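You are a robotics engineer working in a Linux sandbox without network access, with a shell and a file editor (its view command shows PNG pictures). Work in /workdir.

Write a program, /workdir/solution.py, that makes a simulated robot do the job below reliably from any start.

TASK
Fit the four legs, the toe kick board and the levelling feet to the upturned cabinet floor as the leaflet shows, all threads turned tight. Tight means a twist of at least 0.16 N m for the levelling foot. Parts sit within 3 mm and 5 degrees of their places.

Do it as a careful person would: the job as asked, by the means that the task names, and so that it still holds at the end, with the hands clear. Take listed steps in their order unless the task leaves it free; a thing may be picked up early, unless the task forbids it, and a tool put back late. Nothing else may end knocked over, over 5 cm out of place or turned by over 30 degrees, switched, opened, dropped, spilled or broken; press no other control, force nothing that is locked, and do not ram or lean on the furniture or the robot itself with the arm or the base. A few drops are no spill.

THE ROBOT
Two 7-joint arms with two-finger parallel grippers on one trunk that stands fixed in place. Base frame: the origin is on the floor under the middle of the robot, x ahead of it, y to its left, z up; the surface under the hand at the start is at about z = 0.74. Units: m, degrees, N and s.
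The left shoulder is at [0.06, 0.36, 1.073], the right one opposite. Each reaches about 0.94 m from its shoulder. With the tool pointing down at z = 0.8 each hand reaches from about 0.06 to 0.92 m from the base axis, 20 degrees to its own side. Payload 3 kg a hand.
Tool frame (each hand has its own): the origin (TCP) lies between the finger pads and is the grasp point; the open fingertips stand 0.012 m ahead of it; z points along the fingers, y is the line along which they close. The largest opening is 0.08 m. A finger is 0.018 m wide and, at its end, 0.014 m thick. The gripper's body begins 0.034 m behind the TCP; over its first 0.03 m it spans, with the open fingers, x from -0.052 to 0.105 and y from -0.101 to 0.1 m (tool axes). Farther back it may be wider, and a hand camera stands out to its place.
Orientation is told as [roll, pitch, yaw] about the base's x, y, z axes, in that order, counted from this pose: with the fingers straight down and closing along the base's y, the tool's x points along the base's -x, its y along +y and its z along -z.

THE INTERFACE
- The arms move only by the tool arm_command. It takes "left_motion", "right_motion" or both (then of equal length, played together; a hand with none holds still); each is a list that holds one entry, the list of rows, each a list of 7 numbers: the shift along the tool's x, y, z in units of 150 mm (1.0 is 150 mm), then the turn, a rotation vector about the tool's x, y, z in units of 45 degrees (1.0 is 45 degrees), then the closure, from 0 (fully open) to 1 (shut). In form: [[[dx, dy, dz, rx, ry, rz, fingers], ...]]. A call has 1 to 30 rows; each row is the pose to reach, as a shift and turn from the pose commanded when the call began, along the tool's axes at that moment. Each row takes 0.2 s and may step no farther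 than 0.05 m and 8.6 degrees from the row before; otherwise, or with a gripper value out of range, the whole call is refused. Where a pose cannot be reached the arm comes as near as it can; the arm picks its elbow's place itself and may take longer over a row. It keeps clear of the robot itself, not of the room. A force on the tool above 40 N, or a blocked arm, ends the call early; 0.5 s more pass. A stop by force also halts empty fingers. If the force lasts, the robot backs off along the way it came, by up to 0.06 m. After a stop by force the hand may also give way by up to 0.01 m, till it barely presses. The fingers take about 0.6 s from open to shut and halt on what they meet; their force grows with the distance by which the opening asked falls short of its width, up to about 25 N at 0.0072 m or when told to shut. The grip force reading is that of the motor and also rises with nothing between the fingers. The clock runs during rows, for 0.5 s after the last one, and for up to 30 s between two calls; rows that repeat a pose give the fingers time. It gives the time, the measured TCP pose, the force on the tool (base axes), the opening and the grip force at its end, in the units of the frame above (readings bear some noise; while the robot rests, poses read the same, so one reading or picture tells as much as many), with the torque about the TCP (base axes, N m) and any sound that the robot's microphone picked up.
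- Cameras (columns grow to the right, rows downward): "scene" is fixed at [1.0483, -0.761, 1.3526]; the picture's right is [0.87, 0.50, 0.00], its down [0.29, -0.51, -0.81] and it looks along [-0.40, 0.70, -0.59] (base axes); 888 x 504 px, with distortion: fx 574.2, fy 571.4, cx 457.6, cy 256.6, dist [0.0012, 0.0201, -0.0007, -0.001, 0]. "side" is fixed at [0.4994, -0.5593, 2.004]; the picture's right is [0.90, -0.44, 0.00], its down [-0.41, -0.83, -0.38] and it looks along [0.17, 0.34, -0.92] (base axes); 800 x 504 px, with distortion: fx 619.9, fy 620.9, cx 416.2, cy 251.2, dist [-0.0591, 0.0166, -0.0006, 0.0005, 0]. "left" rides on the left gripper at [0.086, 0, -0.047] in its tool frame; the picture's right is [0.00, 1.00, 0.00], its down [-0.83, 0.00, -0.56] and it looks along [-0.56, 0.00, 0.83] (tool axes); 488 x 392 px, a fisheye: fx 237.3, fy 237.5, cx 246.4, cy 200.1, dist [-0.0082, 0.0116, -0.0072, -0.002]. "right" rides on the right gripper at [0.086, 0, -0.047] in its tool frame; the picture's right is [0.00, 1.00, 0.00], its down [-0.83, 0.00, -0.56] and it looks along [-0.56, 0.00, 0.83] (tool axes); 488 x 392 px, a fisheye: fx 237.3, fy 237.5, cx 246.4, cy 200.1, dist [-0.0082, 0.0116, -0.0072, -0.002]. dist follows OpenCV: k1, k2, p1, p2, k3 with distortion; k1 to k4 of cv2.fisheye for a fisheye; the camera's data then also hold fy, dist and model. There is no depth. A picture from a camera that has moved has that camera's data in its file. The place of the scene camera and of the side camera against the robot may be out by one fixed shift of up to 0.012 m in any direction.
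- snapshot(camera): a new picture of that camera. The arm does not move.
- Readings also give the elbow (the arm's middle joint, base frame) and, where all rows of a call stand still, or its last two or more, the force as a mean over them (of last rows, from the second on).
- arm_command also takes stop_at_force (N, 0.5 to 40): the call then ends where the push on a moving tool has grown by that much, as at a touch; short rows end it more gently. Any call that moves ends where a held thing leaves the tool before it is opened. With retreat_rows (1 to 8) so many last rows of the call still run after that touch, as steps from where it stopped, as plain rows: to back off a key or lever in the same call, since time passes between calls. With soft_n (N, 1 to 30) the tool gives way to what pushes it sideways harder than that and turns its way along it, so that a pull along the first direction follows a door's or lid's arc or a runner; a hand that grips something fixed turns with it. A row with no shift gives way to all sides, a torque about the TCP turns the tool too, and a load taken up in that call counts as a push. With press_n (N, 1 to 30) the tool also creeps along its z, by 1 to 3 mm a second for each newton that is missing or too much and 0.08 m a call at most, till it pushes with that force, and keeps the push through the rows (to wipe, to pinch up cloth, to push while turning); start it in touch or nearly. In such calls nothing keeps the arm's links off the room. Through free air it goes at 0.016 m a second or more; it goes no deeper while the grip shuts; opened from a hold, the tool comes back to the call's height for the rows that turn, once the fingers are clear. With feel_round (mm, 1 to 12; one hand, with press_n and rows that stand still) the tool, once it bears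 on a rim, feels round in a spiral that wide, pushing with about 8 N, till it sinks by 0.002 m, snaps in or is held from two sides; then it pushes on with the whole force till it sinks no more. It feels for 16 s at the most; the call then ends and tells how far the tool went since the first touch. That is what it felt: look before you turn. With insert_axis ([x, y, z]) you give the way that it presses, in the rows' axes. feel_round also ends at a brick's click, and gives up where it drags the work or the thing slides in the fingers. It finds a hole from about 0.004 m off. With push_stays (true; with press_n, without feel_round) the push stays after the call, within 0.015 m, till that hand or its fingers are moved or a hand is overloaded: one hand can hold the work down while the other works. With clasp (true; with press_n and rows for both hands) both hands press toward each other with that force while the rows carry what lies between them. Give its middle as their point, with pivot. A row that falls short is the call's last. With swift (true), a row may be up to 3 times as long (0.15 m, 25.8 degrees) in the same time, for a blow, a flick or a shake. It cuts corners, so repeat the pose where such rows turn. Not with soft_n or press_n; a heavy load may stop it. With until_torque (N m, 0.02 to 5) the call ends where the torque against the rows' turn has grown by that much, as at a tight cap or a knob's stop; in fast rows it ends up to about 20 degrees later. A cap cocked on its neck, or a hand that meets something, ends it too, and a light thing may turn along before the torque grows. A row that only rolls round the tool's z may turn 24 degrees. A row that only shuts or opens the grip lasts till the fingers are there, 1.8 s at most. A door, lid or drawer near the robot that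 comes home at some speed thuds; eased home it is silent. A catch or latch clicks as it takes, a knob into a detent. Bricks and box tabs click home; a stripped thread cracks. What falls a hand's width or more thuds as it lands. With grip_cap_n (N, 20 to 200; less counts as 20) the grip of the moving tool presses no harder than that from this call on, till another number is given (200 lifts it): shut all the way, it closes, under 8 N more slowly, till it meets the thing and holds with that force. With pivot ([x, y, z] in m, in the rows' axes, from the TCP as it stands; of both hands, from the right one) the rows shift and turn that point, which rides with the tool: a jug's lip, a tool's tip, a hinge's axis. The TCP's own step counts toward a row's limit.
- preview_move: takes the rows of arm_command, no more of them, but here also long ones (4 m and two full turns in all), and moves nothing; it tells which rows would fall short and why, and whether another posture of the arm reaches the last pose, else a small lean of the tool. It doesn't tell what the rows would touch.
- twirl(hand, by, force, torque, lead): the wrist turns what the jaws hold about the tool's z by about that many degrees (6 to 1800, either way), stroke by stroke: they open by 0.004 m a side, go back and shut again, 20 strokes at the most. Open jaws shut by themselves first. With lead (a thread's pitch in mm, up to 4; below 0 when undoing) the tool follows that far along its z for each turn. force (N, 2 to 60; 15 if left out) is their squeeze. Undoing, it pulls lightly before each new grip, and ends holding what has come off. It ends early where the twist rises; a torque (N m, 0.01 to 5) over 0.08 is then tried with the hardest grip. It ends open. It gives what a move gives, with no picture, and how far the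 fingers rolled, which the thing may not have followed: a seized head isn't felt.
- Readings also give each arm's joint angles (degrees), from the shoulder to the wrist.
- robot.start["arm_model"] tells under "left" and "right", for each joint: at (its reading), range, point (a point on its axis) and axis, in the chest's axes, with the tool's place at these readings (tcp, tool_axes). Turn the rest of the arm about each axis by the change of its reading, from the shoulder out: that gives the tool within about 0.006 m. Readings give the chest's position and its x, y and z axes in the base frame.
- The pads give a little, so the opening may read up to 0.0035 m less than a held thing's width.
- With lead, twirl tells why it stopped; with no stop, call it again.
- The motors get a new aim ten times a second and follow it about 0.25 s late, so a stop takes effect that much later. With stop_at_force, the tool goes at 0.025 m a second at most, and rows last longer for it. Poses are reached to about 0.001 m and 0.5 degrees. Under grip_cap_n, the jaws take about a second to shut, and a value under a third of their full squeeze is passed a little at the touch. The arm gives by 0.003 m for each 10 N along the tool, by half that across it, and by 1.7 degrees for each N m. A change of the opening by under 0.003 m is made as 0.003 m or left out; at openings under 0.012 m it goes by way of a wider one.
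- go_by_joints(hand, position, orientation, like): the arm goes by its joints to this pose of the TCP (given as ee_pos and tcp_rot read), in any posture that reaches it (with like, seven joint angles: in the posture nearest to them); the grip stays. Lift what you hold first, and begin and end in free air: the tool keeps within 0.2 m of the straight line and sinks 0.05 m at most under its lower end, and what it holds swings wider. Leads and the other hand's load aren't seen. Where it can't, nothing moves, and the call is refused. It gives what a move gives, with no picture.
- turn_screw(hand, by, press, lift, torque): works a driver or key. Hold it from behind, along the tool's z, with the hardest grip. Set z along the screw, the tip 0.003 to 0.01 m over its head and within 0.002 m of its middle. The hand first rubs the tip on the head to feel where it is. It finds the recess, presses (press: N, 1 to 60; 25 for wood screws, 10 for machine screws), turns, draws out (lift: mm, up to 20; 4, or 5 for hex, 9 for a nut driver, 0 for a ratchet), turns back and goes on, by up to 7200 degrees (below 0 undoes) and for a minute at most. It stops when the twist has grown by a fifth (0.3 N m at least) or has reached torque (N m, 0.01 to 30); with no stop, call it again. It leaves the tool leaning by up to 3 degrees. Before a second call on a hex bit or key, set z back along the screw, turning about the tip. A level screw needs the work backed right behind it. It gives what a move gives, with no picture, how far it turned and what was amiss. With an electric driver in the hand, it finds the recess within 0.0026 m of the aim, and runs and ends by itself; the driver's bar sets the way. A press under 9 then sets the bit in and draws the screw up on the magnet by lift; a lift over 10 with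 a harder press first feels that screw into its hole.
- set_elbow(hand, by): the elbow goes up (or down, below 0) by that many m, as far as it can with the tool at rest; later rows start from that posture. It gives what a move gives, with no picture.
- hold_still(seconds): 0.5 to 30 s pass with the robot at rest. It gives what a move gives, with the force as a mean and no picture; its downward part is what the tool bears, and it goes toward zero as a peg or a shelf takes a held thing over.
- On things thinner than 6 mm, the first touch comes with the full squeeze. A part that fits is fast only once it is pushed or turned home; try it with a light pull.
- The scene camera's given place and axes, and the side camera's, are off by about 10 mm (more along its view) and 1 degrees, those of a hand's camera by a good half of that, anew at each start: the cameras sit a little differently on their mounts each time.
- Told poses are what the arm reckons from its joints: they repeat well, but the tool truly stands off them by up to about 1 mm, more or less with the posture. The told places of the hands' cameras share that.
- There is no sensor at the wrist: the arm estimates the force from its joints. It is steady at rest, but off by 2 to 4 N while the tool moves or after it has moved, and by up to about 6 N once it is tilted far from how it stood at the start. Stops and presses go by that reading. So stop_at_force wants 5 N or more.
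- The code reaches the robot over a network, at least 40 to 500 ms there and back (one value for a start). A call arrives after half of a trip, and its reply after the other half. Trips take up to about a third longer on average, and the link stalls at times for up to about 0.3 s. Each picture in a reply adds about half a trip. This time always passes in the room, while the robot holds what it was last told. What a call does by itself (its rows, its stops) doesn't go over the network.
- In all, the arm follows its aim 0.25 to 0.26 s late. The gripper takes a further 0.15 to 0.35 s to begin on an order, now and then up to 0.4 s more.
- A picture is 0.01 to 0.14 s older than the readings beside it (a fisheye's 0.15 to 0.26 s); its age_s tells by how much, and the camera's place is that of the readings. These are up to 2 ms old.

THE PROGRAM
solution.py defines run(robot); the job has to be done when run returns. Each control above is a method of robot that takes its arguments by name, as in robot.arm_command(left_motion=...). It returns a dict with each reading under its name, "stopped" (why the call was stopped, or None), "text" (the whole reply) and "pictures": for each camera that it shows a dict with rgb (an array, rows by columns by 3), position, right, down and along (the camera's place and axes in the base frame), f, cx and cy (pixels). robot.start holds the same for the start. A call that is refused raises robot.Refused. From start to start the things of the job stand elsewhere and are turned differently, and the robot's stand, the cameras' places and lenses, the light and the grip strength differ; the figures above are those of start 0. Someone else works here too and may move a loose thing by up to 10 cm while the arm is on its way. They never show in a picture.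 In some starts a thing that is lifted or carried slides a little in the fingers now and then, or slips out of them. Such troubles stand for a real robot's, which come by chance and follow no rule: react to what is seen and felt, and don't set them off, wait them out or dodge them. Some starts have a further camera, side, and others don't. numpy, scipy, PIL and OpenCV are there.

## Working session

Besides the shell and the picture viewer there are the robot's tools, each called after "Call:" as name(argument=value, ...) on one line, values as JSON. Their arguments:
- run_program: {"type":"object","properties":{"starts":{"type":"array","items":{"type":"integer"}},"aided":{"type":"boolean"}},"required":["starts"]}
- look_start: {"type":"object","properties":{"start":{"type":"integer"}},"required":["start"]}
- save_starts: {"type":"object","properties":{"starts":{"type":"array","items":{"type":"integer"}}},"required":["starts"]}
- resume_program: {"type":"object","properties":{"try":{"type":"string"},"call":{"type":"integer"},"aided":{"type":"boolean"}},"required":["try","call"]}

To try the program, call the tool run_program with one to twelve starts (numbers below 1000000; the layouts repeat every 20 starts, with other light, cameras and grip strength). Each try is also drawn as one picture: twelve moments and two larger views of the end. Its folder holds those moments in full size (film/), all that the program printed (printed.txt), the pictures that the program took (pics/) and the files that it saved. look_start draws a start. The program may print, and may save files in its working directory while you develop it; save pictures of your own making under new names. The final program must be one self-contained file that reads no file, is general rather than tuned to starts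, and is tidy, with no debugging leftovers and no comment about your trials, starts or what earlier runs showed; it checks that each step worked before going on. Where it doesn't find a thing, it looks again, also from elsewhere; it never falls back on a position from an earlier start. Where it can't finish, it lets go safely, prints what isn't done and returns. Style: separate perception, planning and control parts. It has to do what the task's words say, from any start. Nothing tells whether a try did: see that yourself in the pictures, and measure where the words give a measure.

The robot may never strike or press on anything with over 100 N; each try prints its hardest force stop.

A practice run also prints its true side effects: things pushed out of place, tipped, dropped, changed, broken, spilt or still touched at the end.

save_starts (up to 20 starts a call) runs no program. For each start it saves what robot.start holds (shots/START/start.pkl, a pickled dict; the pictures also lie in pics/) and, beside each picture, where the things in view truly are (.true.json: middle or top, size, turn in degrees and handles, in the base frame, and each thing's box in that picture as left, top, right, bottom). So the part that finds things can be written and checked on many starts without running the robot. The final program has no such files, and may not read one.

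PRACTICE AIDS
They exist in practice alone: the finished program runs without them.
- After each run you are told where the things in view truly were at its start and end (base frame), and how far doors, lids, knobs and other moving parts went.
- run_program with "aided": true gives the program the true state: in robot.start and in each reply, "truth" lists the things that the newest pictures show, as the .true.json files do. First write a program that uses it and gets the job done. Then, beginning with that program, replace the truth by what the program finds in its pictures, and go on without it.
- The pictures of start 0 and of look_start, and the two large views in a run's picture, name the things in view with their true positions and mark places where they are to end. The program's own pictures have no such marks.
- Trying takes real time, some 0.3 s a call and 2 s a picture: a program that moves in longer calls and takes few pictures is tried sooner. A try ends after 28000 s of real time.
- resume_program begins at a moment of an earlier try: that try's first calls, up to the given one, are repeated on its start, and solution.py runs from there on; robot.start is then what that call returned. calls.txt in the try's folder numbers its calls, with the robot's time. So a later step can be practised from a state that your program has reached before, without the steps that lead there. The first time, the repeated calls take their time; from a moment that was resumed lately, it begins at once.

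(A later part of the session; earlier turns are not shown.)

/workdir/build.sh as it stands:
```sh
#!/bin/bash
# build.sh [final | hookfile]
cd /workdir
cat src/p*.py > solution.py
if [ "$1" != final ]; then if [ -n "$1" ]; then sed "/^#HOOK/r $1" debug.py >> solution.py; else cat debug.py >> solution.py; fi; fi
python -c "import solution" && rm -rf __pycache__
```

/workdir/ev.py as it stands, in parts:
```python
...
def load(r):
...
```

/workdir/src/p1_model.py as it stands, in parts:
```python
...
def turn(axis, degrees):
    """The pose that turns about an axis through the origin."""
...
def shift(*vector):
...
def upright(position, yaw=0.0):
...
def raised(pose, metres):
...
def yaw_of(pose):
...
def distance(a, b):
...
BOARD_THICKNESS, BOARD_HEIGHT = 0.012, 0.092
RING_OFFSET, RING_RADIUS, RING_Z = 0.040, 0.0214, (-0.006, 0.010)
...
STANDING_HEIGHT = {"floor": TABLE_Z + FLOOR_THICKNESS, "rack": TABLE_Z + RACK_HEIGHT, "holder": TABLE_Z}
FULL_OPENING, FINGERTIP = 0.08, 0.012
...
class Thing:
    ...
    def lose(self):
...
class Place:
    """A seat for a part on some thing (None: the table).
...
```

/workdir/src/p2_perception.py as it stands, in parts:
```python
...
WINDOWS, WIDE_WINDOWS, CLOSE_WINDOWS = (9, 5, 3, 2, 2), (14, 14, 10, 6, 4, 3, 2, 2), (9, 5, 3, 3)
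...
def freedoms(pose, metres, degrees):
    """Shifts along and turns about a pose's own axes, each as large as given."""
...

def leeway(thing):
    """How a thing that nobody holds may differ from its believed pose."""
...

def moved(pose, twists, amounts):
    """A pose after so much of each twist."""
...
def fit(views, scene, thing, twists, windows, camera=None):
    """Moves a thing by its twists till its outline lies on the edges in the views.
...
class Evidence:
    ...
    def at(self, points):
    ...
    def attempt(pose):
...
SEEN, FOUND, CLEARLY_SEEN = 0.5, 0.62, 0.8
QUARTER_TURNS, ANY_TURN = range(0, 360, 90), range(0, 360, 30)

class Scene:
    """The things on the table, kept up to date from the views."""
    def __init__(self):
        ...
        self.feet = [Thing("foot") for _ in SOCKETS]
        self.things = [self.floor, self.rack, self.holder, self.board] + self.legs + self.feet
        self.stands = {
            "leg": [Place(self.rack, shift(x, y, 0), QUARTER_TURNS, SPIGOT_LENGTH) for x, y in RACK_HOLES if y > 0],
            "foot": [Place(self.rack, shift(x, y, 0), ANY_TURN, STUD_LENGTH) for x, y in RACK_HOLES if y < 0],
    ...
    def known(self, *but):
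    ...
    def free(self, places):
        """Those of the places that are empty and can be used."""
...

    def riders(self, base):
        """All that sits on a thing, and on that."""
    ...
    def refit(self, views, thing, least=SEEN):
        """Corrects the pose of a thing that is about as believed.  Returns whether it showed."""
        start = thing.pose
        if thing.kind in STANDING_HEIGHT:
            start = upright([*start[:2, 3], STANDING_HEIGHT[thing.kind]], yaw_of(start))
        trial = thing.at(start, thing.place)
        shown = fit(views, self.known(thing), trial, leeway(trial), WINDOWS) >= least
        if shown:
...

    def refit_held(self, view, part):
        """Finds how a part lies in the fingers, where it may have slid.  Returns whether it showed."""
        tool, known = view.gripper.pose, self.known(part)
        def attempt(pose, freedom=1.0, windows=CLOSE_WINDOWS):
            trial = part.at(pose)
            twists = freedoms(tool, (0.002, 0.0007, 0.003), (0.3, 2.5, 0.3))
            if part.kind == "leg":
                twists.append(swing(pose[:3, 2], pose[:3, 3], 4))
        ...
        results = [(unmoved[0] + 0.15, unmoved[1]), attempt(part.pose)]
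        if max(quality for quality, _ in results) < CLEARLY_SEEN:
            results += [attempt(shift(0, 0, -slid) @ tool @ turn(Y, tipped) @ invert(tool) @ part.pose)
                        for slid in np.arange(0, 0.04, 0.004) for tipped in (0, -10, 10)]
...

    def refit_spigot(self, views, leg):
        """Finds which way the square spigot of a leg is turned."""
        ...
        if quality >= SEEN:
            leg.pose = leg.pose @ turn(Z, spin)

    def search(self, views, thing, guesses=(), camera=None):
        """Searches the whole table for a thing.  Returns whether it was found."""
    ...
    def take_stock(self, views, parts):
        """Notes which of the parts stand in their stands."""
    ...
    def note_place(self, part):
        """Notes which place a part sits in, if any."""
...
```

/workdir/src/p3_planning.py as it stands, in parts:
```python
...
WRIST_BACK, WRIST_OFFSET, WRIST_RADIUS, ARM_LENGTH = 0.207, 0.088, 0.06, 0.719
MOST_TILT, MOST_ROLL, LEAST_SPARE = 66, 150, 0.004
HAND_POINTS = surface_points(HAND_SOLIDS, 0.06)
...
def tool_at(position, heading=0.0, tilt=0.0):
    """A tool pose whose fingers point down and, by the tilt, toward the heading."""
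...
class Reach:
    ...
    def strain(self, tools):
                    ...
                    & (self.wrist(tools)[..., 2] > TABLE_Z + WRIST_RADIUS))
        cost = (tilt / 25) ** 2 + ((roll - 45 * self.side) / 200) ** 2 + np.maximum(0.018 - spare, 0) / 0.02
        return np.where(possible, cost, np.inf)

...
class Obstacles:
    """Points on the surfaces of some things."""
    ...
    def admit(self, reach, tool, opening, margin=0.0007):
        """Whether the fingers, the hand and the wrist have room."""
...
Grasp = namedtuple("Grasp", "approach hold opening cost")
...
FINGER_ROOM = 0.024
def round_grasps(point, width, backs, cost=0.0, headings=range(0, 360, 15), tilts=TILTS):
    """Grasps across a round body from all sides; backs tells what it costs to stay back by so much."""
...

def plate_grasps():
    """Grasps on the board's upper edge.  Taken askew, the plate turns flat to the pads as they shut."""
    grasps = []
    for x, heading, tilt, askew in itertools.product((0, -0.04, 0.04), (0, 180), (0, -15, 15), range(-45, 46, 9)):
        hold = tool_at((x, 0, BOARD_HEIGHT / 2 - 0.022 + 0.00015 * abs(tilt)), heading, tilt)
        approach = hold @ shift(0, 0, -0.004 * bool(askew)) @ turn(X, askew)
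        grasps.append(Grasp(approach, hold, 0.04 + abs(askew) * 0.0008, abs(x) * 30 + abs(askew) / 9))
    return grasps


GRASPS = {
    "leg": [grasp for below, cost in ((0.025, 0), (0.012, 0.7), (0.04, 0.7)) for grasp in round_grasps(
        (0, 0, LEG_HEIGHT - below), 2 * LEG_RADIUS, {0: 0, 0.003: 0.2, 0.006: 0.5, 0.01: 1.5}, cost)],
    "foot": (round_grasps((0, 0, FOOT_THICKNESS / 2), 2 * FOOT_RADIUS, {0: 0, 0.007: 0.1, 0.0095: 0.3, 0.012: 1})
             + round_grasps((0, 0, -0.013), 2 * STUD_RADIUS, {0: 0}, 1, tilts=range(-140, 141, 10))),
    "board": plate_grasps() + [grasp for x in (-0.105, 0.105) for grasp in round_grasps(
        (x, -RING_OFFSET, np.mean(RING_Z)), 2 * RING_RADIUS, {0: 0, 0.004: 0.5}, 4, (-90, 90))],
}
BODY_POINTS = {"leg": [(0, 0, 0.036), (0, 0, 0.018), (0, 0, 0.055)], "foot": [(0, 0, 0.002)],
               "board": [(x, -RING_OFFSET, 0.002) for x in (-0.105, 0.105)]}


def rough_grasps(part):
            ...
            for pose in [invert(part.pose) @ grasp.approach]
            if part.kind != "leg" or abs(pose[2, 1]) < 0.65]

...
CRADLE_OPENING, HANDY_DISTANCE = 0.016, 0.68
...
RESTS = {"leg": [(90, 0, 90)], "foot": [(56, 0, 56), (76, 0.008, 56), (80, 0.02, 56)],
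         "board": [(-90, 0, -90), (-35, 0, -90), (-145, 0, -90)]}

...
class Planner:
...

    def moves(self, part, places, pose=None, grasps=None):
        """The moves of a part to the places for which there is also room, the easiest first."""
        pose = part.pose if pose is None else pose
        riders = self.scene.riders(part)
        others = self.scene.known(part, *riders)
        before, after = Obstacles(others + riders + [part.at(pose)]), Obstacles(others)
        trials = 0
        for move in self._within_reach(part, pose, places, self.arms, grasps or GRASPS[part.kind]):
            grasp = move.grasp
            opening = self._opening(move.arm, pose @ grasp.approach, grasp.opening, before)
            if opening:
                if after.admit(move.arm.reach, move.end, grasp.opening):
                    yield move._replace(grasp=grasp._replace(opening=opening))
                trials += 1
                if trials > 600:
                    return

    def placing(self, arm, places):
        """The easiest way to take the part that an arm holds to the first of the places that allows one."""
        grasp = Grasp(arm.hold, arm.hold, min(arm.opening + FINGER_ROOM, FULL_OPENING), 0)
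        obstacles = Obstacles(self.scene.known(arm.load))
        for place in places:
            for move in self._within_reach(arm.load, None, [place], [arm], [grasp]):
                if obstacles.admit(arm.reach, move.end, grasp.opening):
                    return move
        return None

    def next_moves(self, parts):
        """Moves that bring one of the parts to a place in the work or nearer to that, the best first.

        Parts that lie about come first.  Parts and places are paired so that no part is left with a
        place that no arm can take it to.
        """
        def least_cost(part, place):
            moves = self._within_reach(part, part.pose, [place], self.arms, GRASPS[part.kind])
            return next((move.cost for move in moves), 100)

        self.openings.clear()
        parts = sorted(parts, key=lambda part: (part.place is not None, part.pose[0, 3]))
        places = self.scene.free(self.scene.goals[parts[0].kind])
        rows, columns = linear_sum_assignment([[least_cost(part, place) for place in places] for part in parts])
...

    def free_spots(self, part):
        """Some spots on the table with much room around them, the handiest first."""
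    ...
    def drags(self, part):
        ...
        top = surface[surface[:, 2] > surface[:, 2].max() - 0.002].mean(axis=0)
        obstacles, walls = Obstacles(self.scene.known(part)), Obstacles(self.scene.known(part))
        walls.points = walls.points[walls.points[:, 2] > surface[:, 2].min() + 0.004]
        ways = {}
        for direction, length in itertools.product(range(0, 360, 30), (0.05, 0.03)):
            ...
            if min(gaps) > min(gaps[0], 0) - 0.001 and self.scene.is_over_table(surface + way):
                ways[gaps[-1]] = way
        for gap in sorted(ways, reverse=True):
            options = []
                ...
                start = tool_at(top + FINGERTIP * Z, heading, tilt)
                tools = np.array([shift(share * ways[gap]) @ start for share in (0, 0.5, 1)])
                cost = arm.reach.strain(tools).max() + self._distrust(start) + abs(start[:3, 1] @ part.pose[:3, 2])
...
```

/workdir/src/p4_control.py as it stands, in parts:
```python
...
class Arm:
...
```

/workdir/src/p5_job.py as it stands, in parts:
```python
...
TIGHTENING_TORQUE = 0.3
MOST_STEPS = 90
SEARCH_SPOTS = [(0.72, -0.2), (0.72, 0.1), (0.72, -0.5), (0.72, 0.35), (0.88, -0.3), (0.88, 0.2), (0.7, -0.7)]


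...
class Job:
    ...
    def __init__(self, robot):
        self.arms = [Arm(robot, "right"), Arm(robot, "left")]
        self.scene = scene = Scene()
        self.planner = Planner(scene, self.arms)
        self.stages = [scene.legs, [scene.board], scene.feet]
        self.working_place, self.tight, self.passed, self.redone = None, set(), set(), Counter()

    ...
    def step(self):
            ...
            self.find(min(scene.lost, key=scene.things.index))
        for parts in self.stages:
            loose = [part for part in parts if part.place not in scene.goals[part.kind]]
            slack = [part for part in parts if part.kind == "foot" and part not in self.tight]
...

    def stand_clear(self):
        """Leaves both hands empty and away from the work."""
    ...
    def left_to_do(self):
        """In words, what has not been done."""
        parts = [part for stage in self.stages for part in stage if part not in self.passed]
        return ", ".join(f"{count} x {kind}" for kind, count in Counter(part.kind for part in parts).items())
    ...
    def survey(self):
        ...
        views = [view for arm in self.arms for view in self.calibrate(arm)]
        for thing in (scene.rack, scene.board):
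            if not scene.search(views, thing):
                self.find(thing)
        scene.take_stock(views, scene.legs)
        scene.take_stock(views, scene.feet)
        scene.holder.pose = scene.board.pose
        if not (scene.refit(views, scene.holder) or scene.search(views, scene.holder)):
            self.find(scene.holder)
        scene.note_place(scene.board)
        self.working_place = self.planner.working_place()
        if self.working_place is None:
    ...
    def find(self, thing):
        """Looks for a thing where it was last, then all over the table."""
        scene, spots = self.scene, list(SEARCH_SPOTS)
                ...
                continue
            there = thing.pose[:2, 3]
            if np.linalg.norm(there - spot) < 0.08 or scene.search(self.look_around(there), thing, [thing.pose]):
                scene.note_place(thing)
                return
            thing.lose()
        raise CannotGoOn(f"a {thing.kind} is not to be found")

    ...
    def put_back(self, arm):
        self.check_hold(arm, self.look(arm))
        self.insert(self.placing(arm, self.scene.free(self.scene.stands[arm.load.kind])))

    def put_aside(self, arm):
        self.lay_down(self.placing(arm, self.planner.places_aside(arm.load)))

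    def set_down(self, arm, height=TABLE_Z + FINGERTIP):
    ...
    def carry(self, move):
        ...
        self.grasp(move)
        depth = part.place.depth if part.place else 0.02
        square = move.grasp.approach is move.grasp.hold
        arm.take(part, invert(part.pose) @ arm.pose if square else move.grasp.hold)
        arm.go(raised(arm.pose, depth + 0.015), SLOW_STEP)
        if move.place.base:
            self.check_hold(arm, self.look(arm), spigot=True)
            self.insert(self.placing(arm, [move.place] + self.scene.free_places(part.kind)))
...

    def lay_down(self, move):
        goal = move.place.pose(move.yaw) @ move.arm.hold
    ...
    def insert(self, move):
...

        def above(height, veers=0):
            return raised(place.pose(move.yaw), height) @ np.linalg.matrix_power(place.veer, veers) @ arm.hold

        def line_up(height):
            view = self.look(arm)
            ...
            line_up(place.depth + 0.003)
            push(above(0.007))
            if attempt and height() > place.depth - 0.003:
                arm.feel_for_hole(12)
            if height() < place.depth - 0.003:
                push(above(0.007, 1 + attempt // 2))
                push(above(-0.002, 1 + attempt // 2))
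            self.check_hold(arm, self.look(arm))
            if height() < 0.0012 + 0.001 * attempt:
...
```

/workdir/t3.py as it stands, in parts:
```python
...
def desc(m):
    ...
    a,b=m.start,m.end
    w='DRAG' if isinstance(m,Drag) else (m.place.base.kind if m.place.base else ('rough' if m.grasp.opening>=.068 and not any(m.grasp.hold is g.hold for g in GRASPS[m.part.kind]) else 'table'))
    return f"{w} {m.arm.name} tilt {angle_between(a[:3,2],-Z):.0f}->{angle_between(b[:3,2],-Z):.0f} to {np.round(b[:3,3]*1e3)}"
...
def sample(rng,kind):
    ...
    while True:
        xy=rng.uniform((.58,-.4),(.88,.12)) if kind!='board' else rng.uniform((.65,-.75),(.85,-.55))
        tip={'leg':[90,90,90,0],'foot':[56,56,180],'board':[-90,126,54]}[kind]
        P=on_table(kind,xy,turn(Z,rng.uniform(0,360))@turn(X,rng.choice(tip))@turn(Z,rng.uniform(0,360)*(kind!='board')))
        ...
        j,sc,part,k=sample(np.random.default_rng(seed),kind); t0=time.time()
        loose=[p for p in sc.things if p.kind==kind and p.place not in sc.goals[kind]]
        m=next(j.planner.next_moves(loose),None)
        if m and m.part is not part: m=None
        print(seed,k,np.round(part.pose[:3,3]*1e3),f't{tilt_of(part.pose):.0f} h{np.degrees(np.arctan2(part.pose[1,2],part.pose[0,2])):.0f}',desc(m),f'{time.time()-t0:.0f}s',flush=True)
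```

```bash
cd /workdir && python - <<'EOF'
p='src/p3_planning.py'; s=open(p).read()
s=s.replace("MOST_TILT, MOST_ROLL, LEAST_SPARE = 66, 150, 0.004","MOST_TILT, MOST_ROLL, LEAST_SPARE = 66, 148, 0.004")
s=s.replace('''        cost = (tilt / 25) ** 2 + ((roll - 45 * self.side) / 200) ** 2 + np.maximum(0.018 - spare, 0) / 0.02
''','''        cost = ((tilt / 25) ** 2 + ((roll - 45 * self.side) / 200) ** 2
                + np.maximum(np.abs(roll) - 130, 0) / 12 + np.maximum(0.018 - spare, 0) / 0.02)
''')
a=s.index('def plate_grasps'); b=s.index('GRASPS = {')
s=s[:a]+'''def plate_grasps():
    """Grasps on the board's long edges.  Taken askew, the plate turns flat to the pads as they shut."""
    grasps = []
    for over, x, heading, tilt, askew in itertools.product((0, 180), (0, -0.025, 0.025, -0.05, 0.05), (0, 180),
                                                           (0, -15, -30), range(-54, 55, 9)):
        hold = turn(Y, over) @ tool_at((x, 0, BOARD_HEIGHT / 2 - 0.022 - 0.00015 * tilt), heading, tilt)
        approach = hold @ shift(0, 0, -0.004 * bool(askew)) @ turn(X, askew)
        grasps.append(Grasp(approach, hold, 0.04 + abs(askew) * 0.0007, abs(x) * 40 + abs(askew) / 9))
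    return grasps


'''+s[b:]
s=s.replace('''    "board": plate_grasps() + [grasp for x in (-0.105, 0.105) for grasp in round_grasps(
        (x, -RING_OFFSET, np.mean(RING_Z)), 2 * RING_RADIUS, {0: 0, 0.004: 0.5}, 4, (-90, 90))],
}
BODY_POINTS = {"leg": [(0, 0, 0.036), (0, 0, 0.018), (0, 0, 0.055)], "foot": [(0, 0, 0.002)],
               "board": [(x, -RING_OFFSET, 0.002) for x in (-0.105, 0.105)]}
''','''    "board": plate_grasps(),
}
BODY_POINTS = {"leg": [(0, 0, 0.036), (0, 0, 0.018), (0, 0, 0.055)], "foot": [(0, 0, 0.002)],
               "board": [(x, -RING_OFFSET, np.mean(RING_Z)) for x in (-0.105, 0.105)]}
# A grasp on a ring is good enough for turning the board over on the table.
TABLE_GRASPS = {**GRASPS, "board": GRASPS["board"] + [
    grasp for ring in BODY_POINTS["board"]
    for grasp in round_grasps(ring, 2 * RING_RADIUS, {0: 0, 0.004: 0.5}, 4, (-90, 90), range(-140, 141, 5))]}
''')
s=s.replace('''            if part.kind != "leg" or abs(pose[2, 1]) < 0.65]''','''            if part.kind == "foot" or abs(pose[2, 1]) < 0.65]''')
s=s.replace('''         "board": [(-90, 0, -90), (-35, 0, -90), (-145, 0, -90)]}''','''         "board": [(30, 0, 36), (5, 0, 36), (-145, 0, -90)]}''')

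a=s.index('    def moves(self, part'); b=s.index('    def free_spots')
s=s[:a]+'''    def moves(self, part, places, pose=None, grasps=None):
        """The moves of a part to the places for which there is also room, the easiest first.

        They begin where the part is, be that in a hand, or else at a given pose.
        """
        holders = [arm for arm in self.arms if arm.load is part and pose is None]
        if holders:
            grasps = [Grasp(arm.hold, arm.hold, min(arm.opening + FINGER_ROOM, FULL_OPENING), 0) for arm in holders]
        pose = part.pose if pose is None else pose
        riders = self.scene.riders(part)
        others = self.scene.known(part, *riders)
        before, after = Obstacles(others + riders + [part.at(pose)]), Obstacles(others)
        trials = 0
        for move in self._within_reach(part, None if holders else pose, places, holders or self.arms,
                                       grasps or GRASPS[part.kind]):
            grasp = move.grasp
            opening = grasp.opening if holders else self._opening(move.arm, pose @ grasp.approach, grasp.opening, before)
            if opening:
                if after.admit(move.arm.reach, move.end, grasp.opening):
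                    yield move._replace(grasp=grasp._replace(opening=opening))
                trials += 1
                if trials > 600:
                    return

    def next_moves(self, parts):
        """Moves that bring one of the parts to a place in the work or nearer to that, the best first.

        Parts that lie about come first.  Parts and places are paired so that no part is left with a
        place that no arm can take it to.
        """
        def least_cost(part, place):
            moves = self._within_reach(part, part.pose, [place], self.arms, GRASPS[part.kind])
            return next((move.cost for move in moves), 100)

        self.openings.clear()
        parts = sorted(parts, key=lambda part: (part.place is not None, part.pose[0, 3]))
        places = self.scene.open_goals(parts[0].kind)
        rows, columns = linear_sum_assignment([[least_cost(part, place) for place in places] for part in parts])
        paired = {parts[row]: [places[column]] for row, column in zip(rows, columns)}
        group = [part for part in parts if part.place is None] or parts
        for part in group:
            yield from itertools.islice(self.moves(part, paired.get(part, places)), 4)
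        for part in group:
            yield from itertools.islice(self.moves(part, places), 4)
        for part in group:
            yield from self.detours(part, places)
        for part in group:
            if all(arm.load is not part for arm in self.arms):
                yield from self.drags(part)
                yield from self.clearings(part)

    def detours(self, part, goals):
        """Moves that put a part in a stand or on the table so that it can be taken better from there."""
        stands = self.scene.free(self.scene.stands[part.kind])
        if part.place is None:
            yield from itertools.islice(self.moves(part, stands), 4)
        spots = self.free_spots(part)
        yield from self.layings(part, None, spots, goals + stands, 0)
        if part.kind == "board":
            yield from self.layings(part, None, spots, goals + stands, 1)
        yield from itertools.islice(self.moves(part, self.places_aside(part), grasps=rough_grasps(part)), 4)

    def layings(self, part, pose, spots, places, further):
        """Moves onto the table from which a part gets to one of the places by so many further layings."""
        for spot, turned, (tipped, height, settled) in itertools.product(spots, range(0, 360, 60), RESTS[part.kind]):
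            facing = turn(Z, min((arm.reach.heading(spot) for arm in self.arms), key=abs) + turned - 90)
            release, rest = (on_table(part.kind, spot, facing @ turn(X, angle)) for angle in (tipped, settled))
            if self.has_room(part, rest):
                place = Place(None, raised(release, height), (0,) if part.kind == "board" else range(0, 360, 15))
                moves = list(itertools.islice(self.moves(part, [place], pose, TABLE_GRASPS[part.kind]), 2))
                if moves and any(self.layings(part, rest, [spot], places, further - 1) if further
                                 else self.moves(part, places, rest)):
                    yield from moves

    def clearings(self, part):
        """Moves that take the nearest other parts out of the work again, to make room around a part."""
        for other in sorted(self.scene.removable(), key=lambda other: distance(other.pose, part.pose)):
            yield from itertools.islice(self.moves(other, self.scene.free(self.scene.stands[other.kind])), 4)

'''+s[b:]
s=s.replace('''        obstacles, walls = Obstacles(self.scene.known(part)), Obstacles(self.scene.known(part))
        walls.points = walls.points[walls.points[:, 2] > surface[:, 2].min() + 0.004]
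''','''        obstacles, walls = Obstacles(self.scene.known(part)), Obstacles(self.scene.known(part))
        walls.points = walls.points[walls.points[:, 2] > surface[:, 2].min() + 0.004]
''')
s=s.replace('''                ways[gaps[-1]] = way
        for gap in sorted(ways, reverse=True):''','''                ways[gaps[-1] - abs(top[0] + way[0] - HANDY_DISTANCE) / 2] = way
        for merit in sorted(ways, reverse=True):''').replace("share * ways[gap]","share * ways[merit]")
open(p,'w').write(s)

p='src/p2_perception.py'; s=open(p).read()
s=s.replace('''        self.things = [self.floor, self.rack, self.holder, self.board] + self.legs + self.feet
''','''        self.things = [self.floor, self.rack, self.holder, self.board] + self.legs + self.feet
        self.stages = {"leg": self.legs, "board": [self.board], "foot": self.feet}
''')
s=s.replace('''    def riders(self, base):''','''    def loose(self, kind):
        """The parts of a kind that are not in the work."""
        return [part for part in self.stages[kind] if part.place not in self.goals[kind]]

    def open_goals(self, kind):
        """The free places in the work for a kind of part, once the parts that come before it are in."""
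        earlier = itertools.takewhile(lambda other: other != kind, self.stages)
        return [] if any(map(self.loose, earlier)) else self.free(self.goals[kind])

    def removable(self):
        """The parts in the work that no other part keeps there."""
        fitted = [part for kind, parts in self.stages.items() for part in parts if part.place in self.goals[kind]]
        ringed = [leg for leg in self.legs if self.board in fitted and leg.place in self.goals["leg"][:2]]
        kept = ringed + [self.board] * any(map(self.riders, ringed))
        return [part for part in fitted if part not in kept and not self.riders(part)]

    def riders(self, base):''')
s=s.replace('''    def refit_held(self, view, part):
        """Finds how a part lies in the fingers, where it may have slid.  Returns whether it showed."""''','''    def refit_held(self, view, part, just_taken=False):
        """Finds how a part lies in the fingers, where it may have slid.  Returns whether it showed."""''')
s=s.replace('''        if max(quality for quality, _ in results) < CLEARLY_SEEN:
''','''        if just_taken and part.kind == "board":
            results = [attempt(part.pose @ turn(Y, over), 1.0, CLOSE_WINDOWS + (2, 2)) for over in (0, 180)]
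            part.pose = results[int(results[1][0] > results[0][0] + 0.04)][1]
            return self.refit_held(view, part)
        if max(quality for quality, _ in results) < CLEARLY_SEEN:
''')
s=s.replace('''            leg.pose = leg.pose @ turn(Z, spin)
''','''            leg.pose = leg.pose @ turn(Z, spin if abs(spin) > SPIN_DOUBT else spin / 3)
''')
s=s.replace("QUARTER_TURNS, ANY_TURN =","SPIN_DOUBT = 6  # degrees by which one picture may be wrong about the turn of a spigot\nQUARTER_TURNS, ANY_TURN =")
# cleaner: separate method for the way up
s=s.replace('''    def refit_held(self, view, part, just_taken=False):''','''    def refit_held(self, view, part):''')
s=s.replace('''        if just_taken and part.kind == "board":
            results = [attempt(part.pose @ turn(Y, over), 1.0, CLOSE_WINDOWS + (2, 2)) for over in (0, 180)]
            part.pose = results[int(results[1][0] > results[0][0] + 0.04)][1]
            return self.refit_held(view, part)
''','')
s=s.replace('''            twists = freedoms(tool, (0.002, 0.0007, 0.003), (0.3, 2.5, 0.3))
''','''            twists = play_in_fingers(tool)
''')
s=s.replace('''def moved(pose, twists, amounts):''','''def play_in_fingers(tool):
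    """How a held thing may differ from its believed pose."""
    return freedoms(tool, (0.002, 0.0007, 0.003), (0.3, 2.5, 0.3))


def moved(pose, twists, amounts):''')
s=s.replace('''    def refit_spigot(self''','''    def refit_way_up(self, view, board):
        """Finds which way up the held board is: its rings sit a little off its middle."""
        trials = [board.at(board.pose @ turn(Y, over)) for over in (0, 180)]
        kept, turned = (fit([view], self.known(board), trial, play_in_fingers(view.gripper.pose), CLOSE_WINDOWS + (2, 2))
                        for trial in trials)
        if turned > kept + 0.04:
            board.pose = trials[1].pose

    def refit_spigot(self''')
open(p,'w').write(s)

p='src/p5_job.py'; s=open(p).read()
s=s.replace("        self.stages = [scene.legs, [scene.board], scene.feet]\n","").replace("self.scene = scene = Scene()\n        self.planner = Planner(scene, self.arms)","self.scene = Scene()\n        self.planner = Planner(self.scene, self.arms)")
a=s.index("        for parts in self.stages:\n            loose"); b=s.index("    def stand_clear")
s=s[:a]+'''        for kind, parts in scene.stages.items():
            if any(part.place is None for part in parts):
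                self.move_one_of(scene.loose(kind))
                return True
        for kind, parts in scene.stages.items():
            slack = [part for part in parts if kind == "foot" and part not in self.tight]
            if (scene.loose(kind) or slack) and not self.planner.is_handy(self.working_place.pose()):
                self.draw_floor()
            elif scene.loose(kind):
                self.move_one_of(scene.loose(kind))
            elif slack:
                self.tighten(slack[0])
            elif not self.passed >= set(parts):
                self.inspect(parts)
            else:
                continue
            return True
        return False

    def move_one_of(self, parts):
        move = self.first_possible(self.planner.next_moves(parts))
        self.passed -= {move.part, *parts}
        self.tight -= {move.part, *parts}
        if isinstance(move, Drag):
            self.drag(move)
        else:
            self.carry(move)

'''+s[b:]
s=s.replace("for stage in self.stages for part in stage","for stage in self.scene.stages.values() for part in stage")
s=s.replace('''                return move
        raise CannotGoOn("a part lies''','''                return move
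            self.planner.failed_tools.append(move.start)
        raise CannotGoOn("a part lies''')
a=s.index("        for thing in (scene.rack, scene.board):\n"); b=s.index("        scene.note_place(scene.board)")
s=s[:a]+'''        for thing in (scene.rack, scene.board):
            scene.search(views, thing)
            thing.lose()
        views = self.find(scene.rack)
        scene.take_stock(views, scene.legs)
        scene.take_stock(views, scene.feet)
        views = self.find(scene.board)
        if not scene.search(views, scene.holder, [standing("holder", scene.board.pose)]):
            self.find(scene.holder)
'''+s[b:]
s=s.replace('''        """Looks for a thing where it was last, then all over the table."""''','''        """Looks for a thing where it was last, then all over the table.  Returns the views that show it."""''')
s=s.replace('''            there = thing.pose[:2, 3]
            if np.linalg.norm(there - spot) < 0.08 or scene.search(self.look_around(there), thing, [thing.pose]):
                scene.note_place(thing)
                return
            thing.lose()
''','''            if np.linalg.norm(thing.pose[:2, 3] - spot) > 0.08:
                views = self.look_around(thing.pose[:2, 3])
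                if not scene.search(views, thing, [thing.pose]):
                    thing.lose()
                    continue
            scene.note_place(thing)
            return views
''')
s=s.replace('''        self.check_hold(arm, self.look(arm))
        self.insert(self.placing(arm, self.scene.free(self.scene.stands[arm.load.kind])))

    def put_aside(self, arm):
        self.lay_down(self.placing(arm, self.planner.places_aside(arm.load)))
''','''        self.check_hold(arm, self.look(arm))
        self.put(self.planner.moves(arm.load, self.scene.free(self.scene.stands[arm.load.kind])))

    def put_aside(self, arm):
        self.put(self.planner.moves(arm.load, self.planner.places_aside(arm.load)))
''')
a=s.index("        if move.place.base:\n            self.check_hold"); b=s.index("    def lay_down")
s=s[:a]+'''        if not move.place.base:
            self.lay_down(move)
            return
        view = self.look(arm)
        if part.kind == "board" and astray:
            self.scene.refit_way_up(view, part)
        self.check_hold(arm, view, spigot=True)
        self.put(itertools.chain(self.planner.moves(part, [move.place]), self.planner.next_moves([part])))

    def put(self, moves):
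        """Puts down a held part by the first of some moves."""
        move = next(moves, None)
        if move is None:
            raise Mishap("there is no way to put the part down as it is held")
        if move.place.base:
            self.insert(move)
        else:
            self.lay_down(move)

'''+s[b:]
s=s.replace("        depth = part.place.depth if part.place else 0.02\n","        astray = part.place is None\n        depth = 0.02 if astray else part.place.depth\n")
a=s.index("        def above(height, veers=0):"); b=s.index("        def line_up")
s=s[:a]+'''        def above(height, twist=0, veers=0):
            return raised(place.pose(move.yaw + twist), height) @ np.linalg.matrix_power(place.veer, veers) @ arm.hold

'''+s[b:]
s=s.replace('''            push(above(0.007))
            if attempt and height() > place.depth - 0.003:
                arm.feel_for_hole(12)
            if height() < place.depth - 0.003:
                push(above(0.007, 1 + attempt // 2))
                push(above(-0.002, 1 + attempt // 2))
''','''            for twist in TWISTS if part.kind == "leg" else TWISTS[:1]:
                if twist:
                    arm.go(above(height() + 0.003, twist), SLOW_STEP)
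                push(above(0.007, twist))
                if height() < 0.009:
                    break
            if attempt and height() > place.depth - 0.003:
                arm.feel_for_hole(12)
            if height() < place.depth - 0.003:
                push(above(0.007, twist, 1 + attempt // 2))
                push(above(-0.002, twist, 1 + attempt // 2))
''')
s=s.replace("MOST_STEPS = 90\n","MOST_STEPS = 90\nTWISTS = (0, 5, -5, 10, -10)  # degrees by which a spigot that jams is tried\n")
open(p,'w').write(s)

p='src/p2_perception.py'; s=open(p).read()
s=s.replace('''        start = thing.pose
        if thing.kind in STANDING_HEIGHT:
            start = upright([*start[:2, 3], STANDING_HEIGHT[thing.kind]], yaw_of(start))
        trial = thing.at(start, thing.place)
''','''        trial = thing.at(standing(thing.kind, thing.pose) if thing.kind in STANDING_HEIGHT else thing.pose, thing.place)
''')
s=s.replace('''def leeway(thing):''','''def standing(kind, pose):
    """The pose of a thing that stands flat on the table under another pose."""
    return upright([*pose[:2, 3], STANDING_HEIGHT[kind]], yaw_of(pose))


def leeway(thing):''')
open(p,'w').write(s)
EOF
sed -i "s/loose=\[p for p in sc.things if p.kind==kind and p.place not in sc.goals\[kind\]\]/loose=sc.loose(kind)/; s/        if m and m.part is not part: m=None//; s/desc(m),f/('CLEAR '+m.part.kind if m and m.part is not part else ''),desc(m),f/; s/'board':\[-90,126,54\]/'board':[-90,36,144]/; s/rng.uniform((.65,-.75),(.85,-.55))/rng.uniform((.65,-.6),(.9,-.2))/; s/in GRASPS\[m.part/in TABLE_GRASPS[m.part/" t3.py
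sed -i "s/    return f\"{w} {m.arm.name}/    if w=='table': w+=f'{tilt_of(m.place.pose()):.0f}'\n    return f\"{w} {m.arm.name}/" t3.py
./build.sh; (timeout 500 python t3.py board 0 30 > o1.txt 2>&1 &) ; timeout 500 python t3.py foot 0 24 > o2.txt 2>&1; sleep 15; cat o1.txt o2.txt
```

```text
0 3 [ 717. -584.  781.] t36 h-84  floor right tilt 27->0 to [ 815. -210.  828.] 0s
1 1 [ 716. -300.  799.] t36 h11  floor right tilt 27->0 to [ 815. -235.  828.] 0s
2 3 [ 798. -255.  799.] t36 h68  floor right tilt 18->0 to [ 815. -210.  828.] 0s
3 3 [ 723. -599.  781.] t36 h-100  floor right tilt 27->0 to [ 815. -210.  828.] 0s
4 2 [ 778. -210.  802.] t144 h-61  DRAG right tilt 0->0 to [ 752. -164.  855.] 1s
5 2 [ 881. -519.  781.] t36 h174  floor right tilt 27->0 to [ 815. -210.  828.] 0s
6 1 [ 663. -260.  802.] t144 h-87 CLEAR leg rack right tilt 0->0 to [655. 135. 818.] 1s
7 3 [ 874. -290.  781.] t36 h-9  floor right tilt 18->0 to [ 815. -235.  828.] 0s
8 2 [ 722. -580.  781.] t36 h58  floor right tilt 27->0 to [ 815. -210.  828.] 0s
9 1 [ 891. -547.  746.] t90 h171 CLEAR leg rack right tilt 0->0 to [655. 135. 818.] 1s
10 3 [ 677. -543.  781.] t36 h42  floor right tilt 27->0 to [ 815. -210.  828.] 0s
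11 0 [ 882. -572.  784.] t144 h-43  table145 right tilt 27->35 to [ 755. -731.  800.] 0s
12 2 [ 886. -546.  784.] t144 h126 CLEAR leg rack right tilt 0->0 to [655. 135. 818.] 1s
13 3 [ 854. -437.  784.] t144 h96 CLEAR leg rack right tilt 0->0 to [655. 135. 818.] 1s
14 0 [ 837. -575.  781.] t36 h143  floor right tilt 27->0 to [ 815. -210.  828.] 0s
15 3 [ 687. -312.  802.] t144 h34  DRAG right tilt 0->0 to [ 683. -351.  855.] 0s
16 2 [ 874. -587.  784.] t144 h93 CLEAR leg rack right tilt 0->0 to [655. 135. 818.] 1s
17 2 [ 858. -585.  784.] t144 h114 CLEAR leg rack right tilt 0->0 to [655. 135. 818.] 1s
18 3 [ 887. -590.  746.] t90 h-4 CLEAR leg rack right tilt 0->0 to [655. 135. 818.] 1s
19 2 [ 879. -581.  781.] t36 h-58  holder right tilt 18->0 to [ 710. -500.  818.] 0s
20 3 [ 668. -560.  784.] t144 h-95 CLEAR leg rack right tilt 0->0 to [655. 135. 818.] 1s
21 1 [ 661. -530.  781.] t36 h47  floor right tilt 27->0 to [ 815. -210.  828.] 0s
22 3 [ 825. -219.  799.] t36 h-114  floor right tilt 27->0 to [ 815. -260.  828.] 0s
23 0 [ 681. -211.  802.] t144 h81 CLEAR leg rack right tilt 0->0 to [655. 135. 818.] 0s
24 1 [ 713. -260.  802.] t144 h-2  DRAG right tilt 0->0 to [ 676. -285.  855.] 1s
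25 2 [ 671. -225.  799.] t36 h81  floor right tilt 27->0 to [ 815. -210.  828.] 0s
26 3 [ 666. -349.  799.] t36 h153  floor right tilt 27->0 to [ 815. -260.  828.] 0s
27 0 [ 786. -204.  802.] t144 h51  DRAG right tilt 0->0 to [ 757. -247.  855.] 1s
28 2 [ 654. -541.  781.] t36 h34  floor right tilt 27->0 to [ 815. -210.  828.] 0s
29 3 [ 891. -265.  746.] t90 h-3 CLEAR leg rack right tilt 0->0 to [655. 135. 818.] 1s
0 3 [ 825. -399.  761.] t56 h-141  DRAG right tilt 20->20 to [ 777. -397.  800.] 3s
1 1 [ 865. -325.  761.] t56 h-108 CLEAR board holder right tilt 0->0 to [ 760. -500.  818.] 3s
2 3 [707. -71. 771.] t180 h-102 CLEAR foot rack right tilt 0->0 to [655.  65. 784.] 5s
3 3 [ 710. -151.  771.] t180 h-32  rough right tilt 0->0 to [ 675. -745.  755.] 3s
4 2 [733. 108. 783.] t180 h-61  table76 left tilt 40->64 to [693. 295. 769.] 0s
5 2 [ 695. -188.  778.] t56 h-74  leg right tilt 13->50 to [ 775. -105.  871.] 1s
6 1 [ 683. -208.  778.] t56 h45  rough right tilt 0->0 to [ 686. -646.  761.] 4s
7 3 [849.   3. 761.] t56 h-9 CLEAR foot rack right tilt 0->0 to [655.  65. 784.] 3s
8 2 [ 876. -234.  761.] t56 h-166 CLEAR foot rack right tilt 0->0 to [655.  65. 784.] 3s
9 1 [ 857. -353.  753.] t180 h43 CLEAR board holder right tilt 0->0 to [ 760. -500.  818.] 2s
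10 3 [642.  31. 783.] t180 h-36  table76 left tilt 40->64 to [683. 295. 769.] 0s
11 0 [730. -87. 778.] t56 h-80  DRAG right tilt 0->0 to [698. -85. 818.] 5s
12 2 [ 864. -302.  760.] t56 h-25 CLEAR foot rack right tilt 0->0 to [655.  65. 784.] 3s
13 3 [864. -81. 753.] t180 h-89 CLEAR foot rack right tilt 0->0 to [655.  65. 784.] 2s
14 0 [745.  -4. 753.] t180 h168  rough left tilt 0->0 to [785. 395. 755.] 2s
15 3 [624. -26. 753.] t180 h34 CLEAR foot rack right tilt 0->0 to [655.  65. 784.] 3s
16 2 [ 709. -351.  779.] t56 h35 CLEAR foot rack right tilt 0->0 to [655.  65. 784.] 4s
17 2 [ 696. -177.  778.] t56 h130  leg right tilt 20->50 to [ 619. -109.  878.] 1s
18 3 [674. -17. 761.] t56 h-123  leg left tilt 7->50 to [ 775. -105.  871.] 0s
19 2 [ 858. -258.  761.] t56 h-68 CLEAR foot rack right tilt 0->0 to [655.  65. 784.] 3s
20 3 [ 718. -337.  778.] t56 h98 CLEAR foot rack right tilt 0->0 to [655.  65. 784.] 5s
21 1 [762. -31. 753.] t180 h-58 CLEAR leg rack right tilt 0->0 to [655. 135. 818.] 3s
22 3 [876.  43. 791.] t56 h-149  leg left tilt 33->25 to [ 772. -104.  878.] 0s
23 0 [ 705. -218.  771.] t180 h-67  rough right tilt 0->0 to [ 675. -745.  755.] 2s
```

```bash
cd /workdir && ls && wc -l src/*.py && cat build.sh
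```

```text
brief.sh
build.sh
cal.pkl
cam.py
col.py
debug.py
dev.py
dims.pkl
dims.py
ev.py
ev2.py
ev3.py
exp1.py
exp2.py
exp3.py
exp4.py
exp5.py
exp6.py
fit0.py
h_drop.py
lg.py
mont.py
o1.txt
o2.txt
out.txt
pics
runs
shots
solution.py
src
src_bak1
start0
surv.py
t1.py
t10.py
t11.py
t12.py
t13.py
t14.py
t2.py
t3.py
t4.py
t5.py
t6.py
t7.py
t8.py
t9.py
xlib.py
z.py
  226 src/p1_model.py
  675 src/p2_perception.py
  401 src/p3_planning.py
  128 src/p4_control.py
  419 src/p5_job.py
 1849 total
#!/bin/bash
# build.sh [final | hookfile]
cd /workdir
cat src/p*.py > solution.py
if [ "$1" != final ]; then if [ -n "$1" ]; then sed "/^#HOOK/r $1" debug.py >> solution.py; else cat debug.py >> solution.py; fi; fi
python -c "import solution" && rm -rf __pycache__
```

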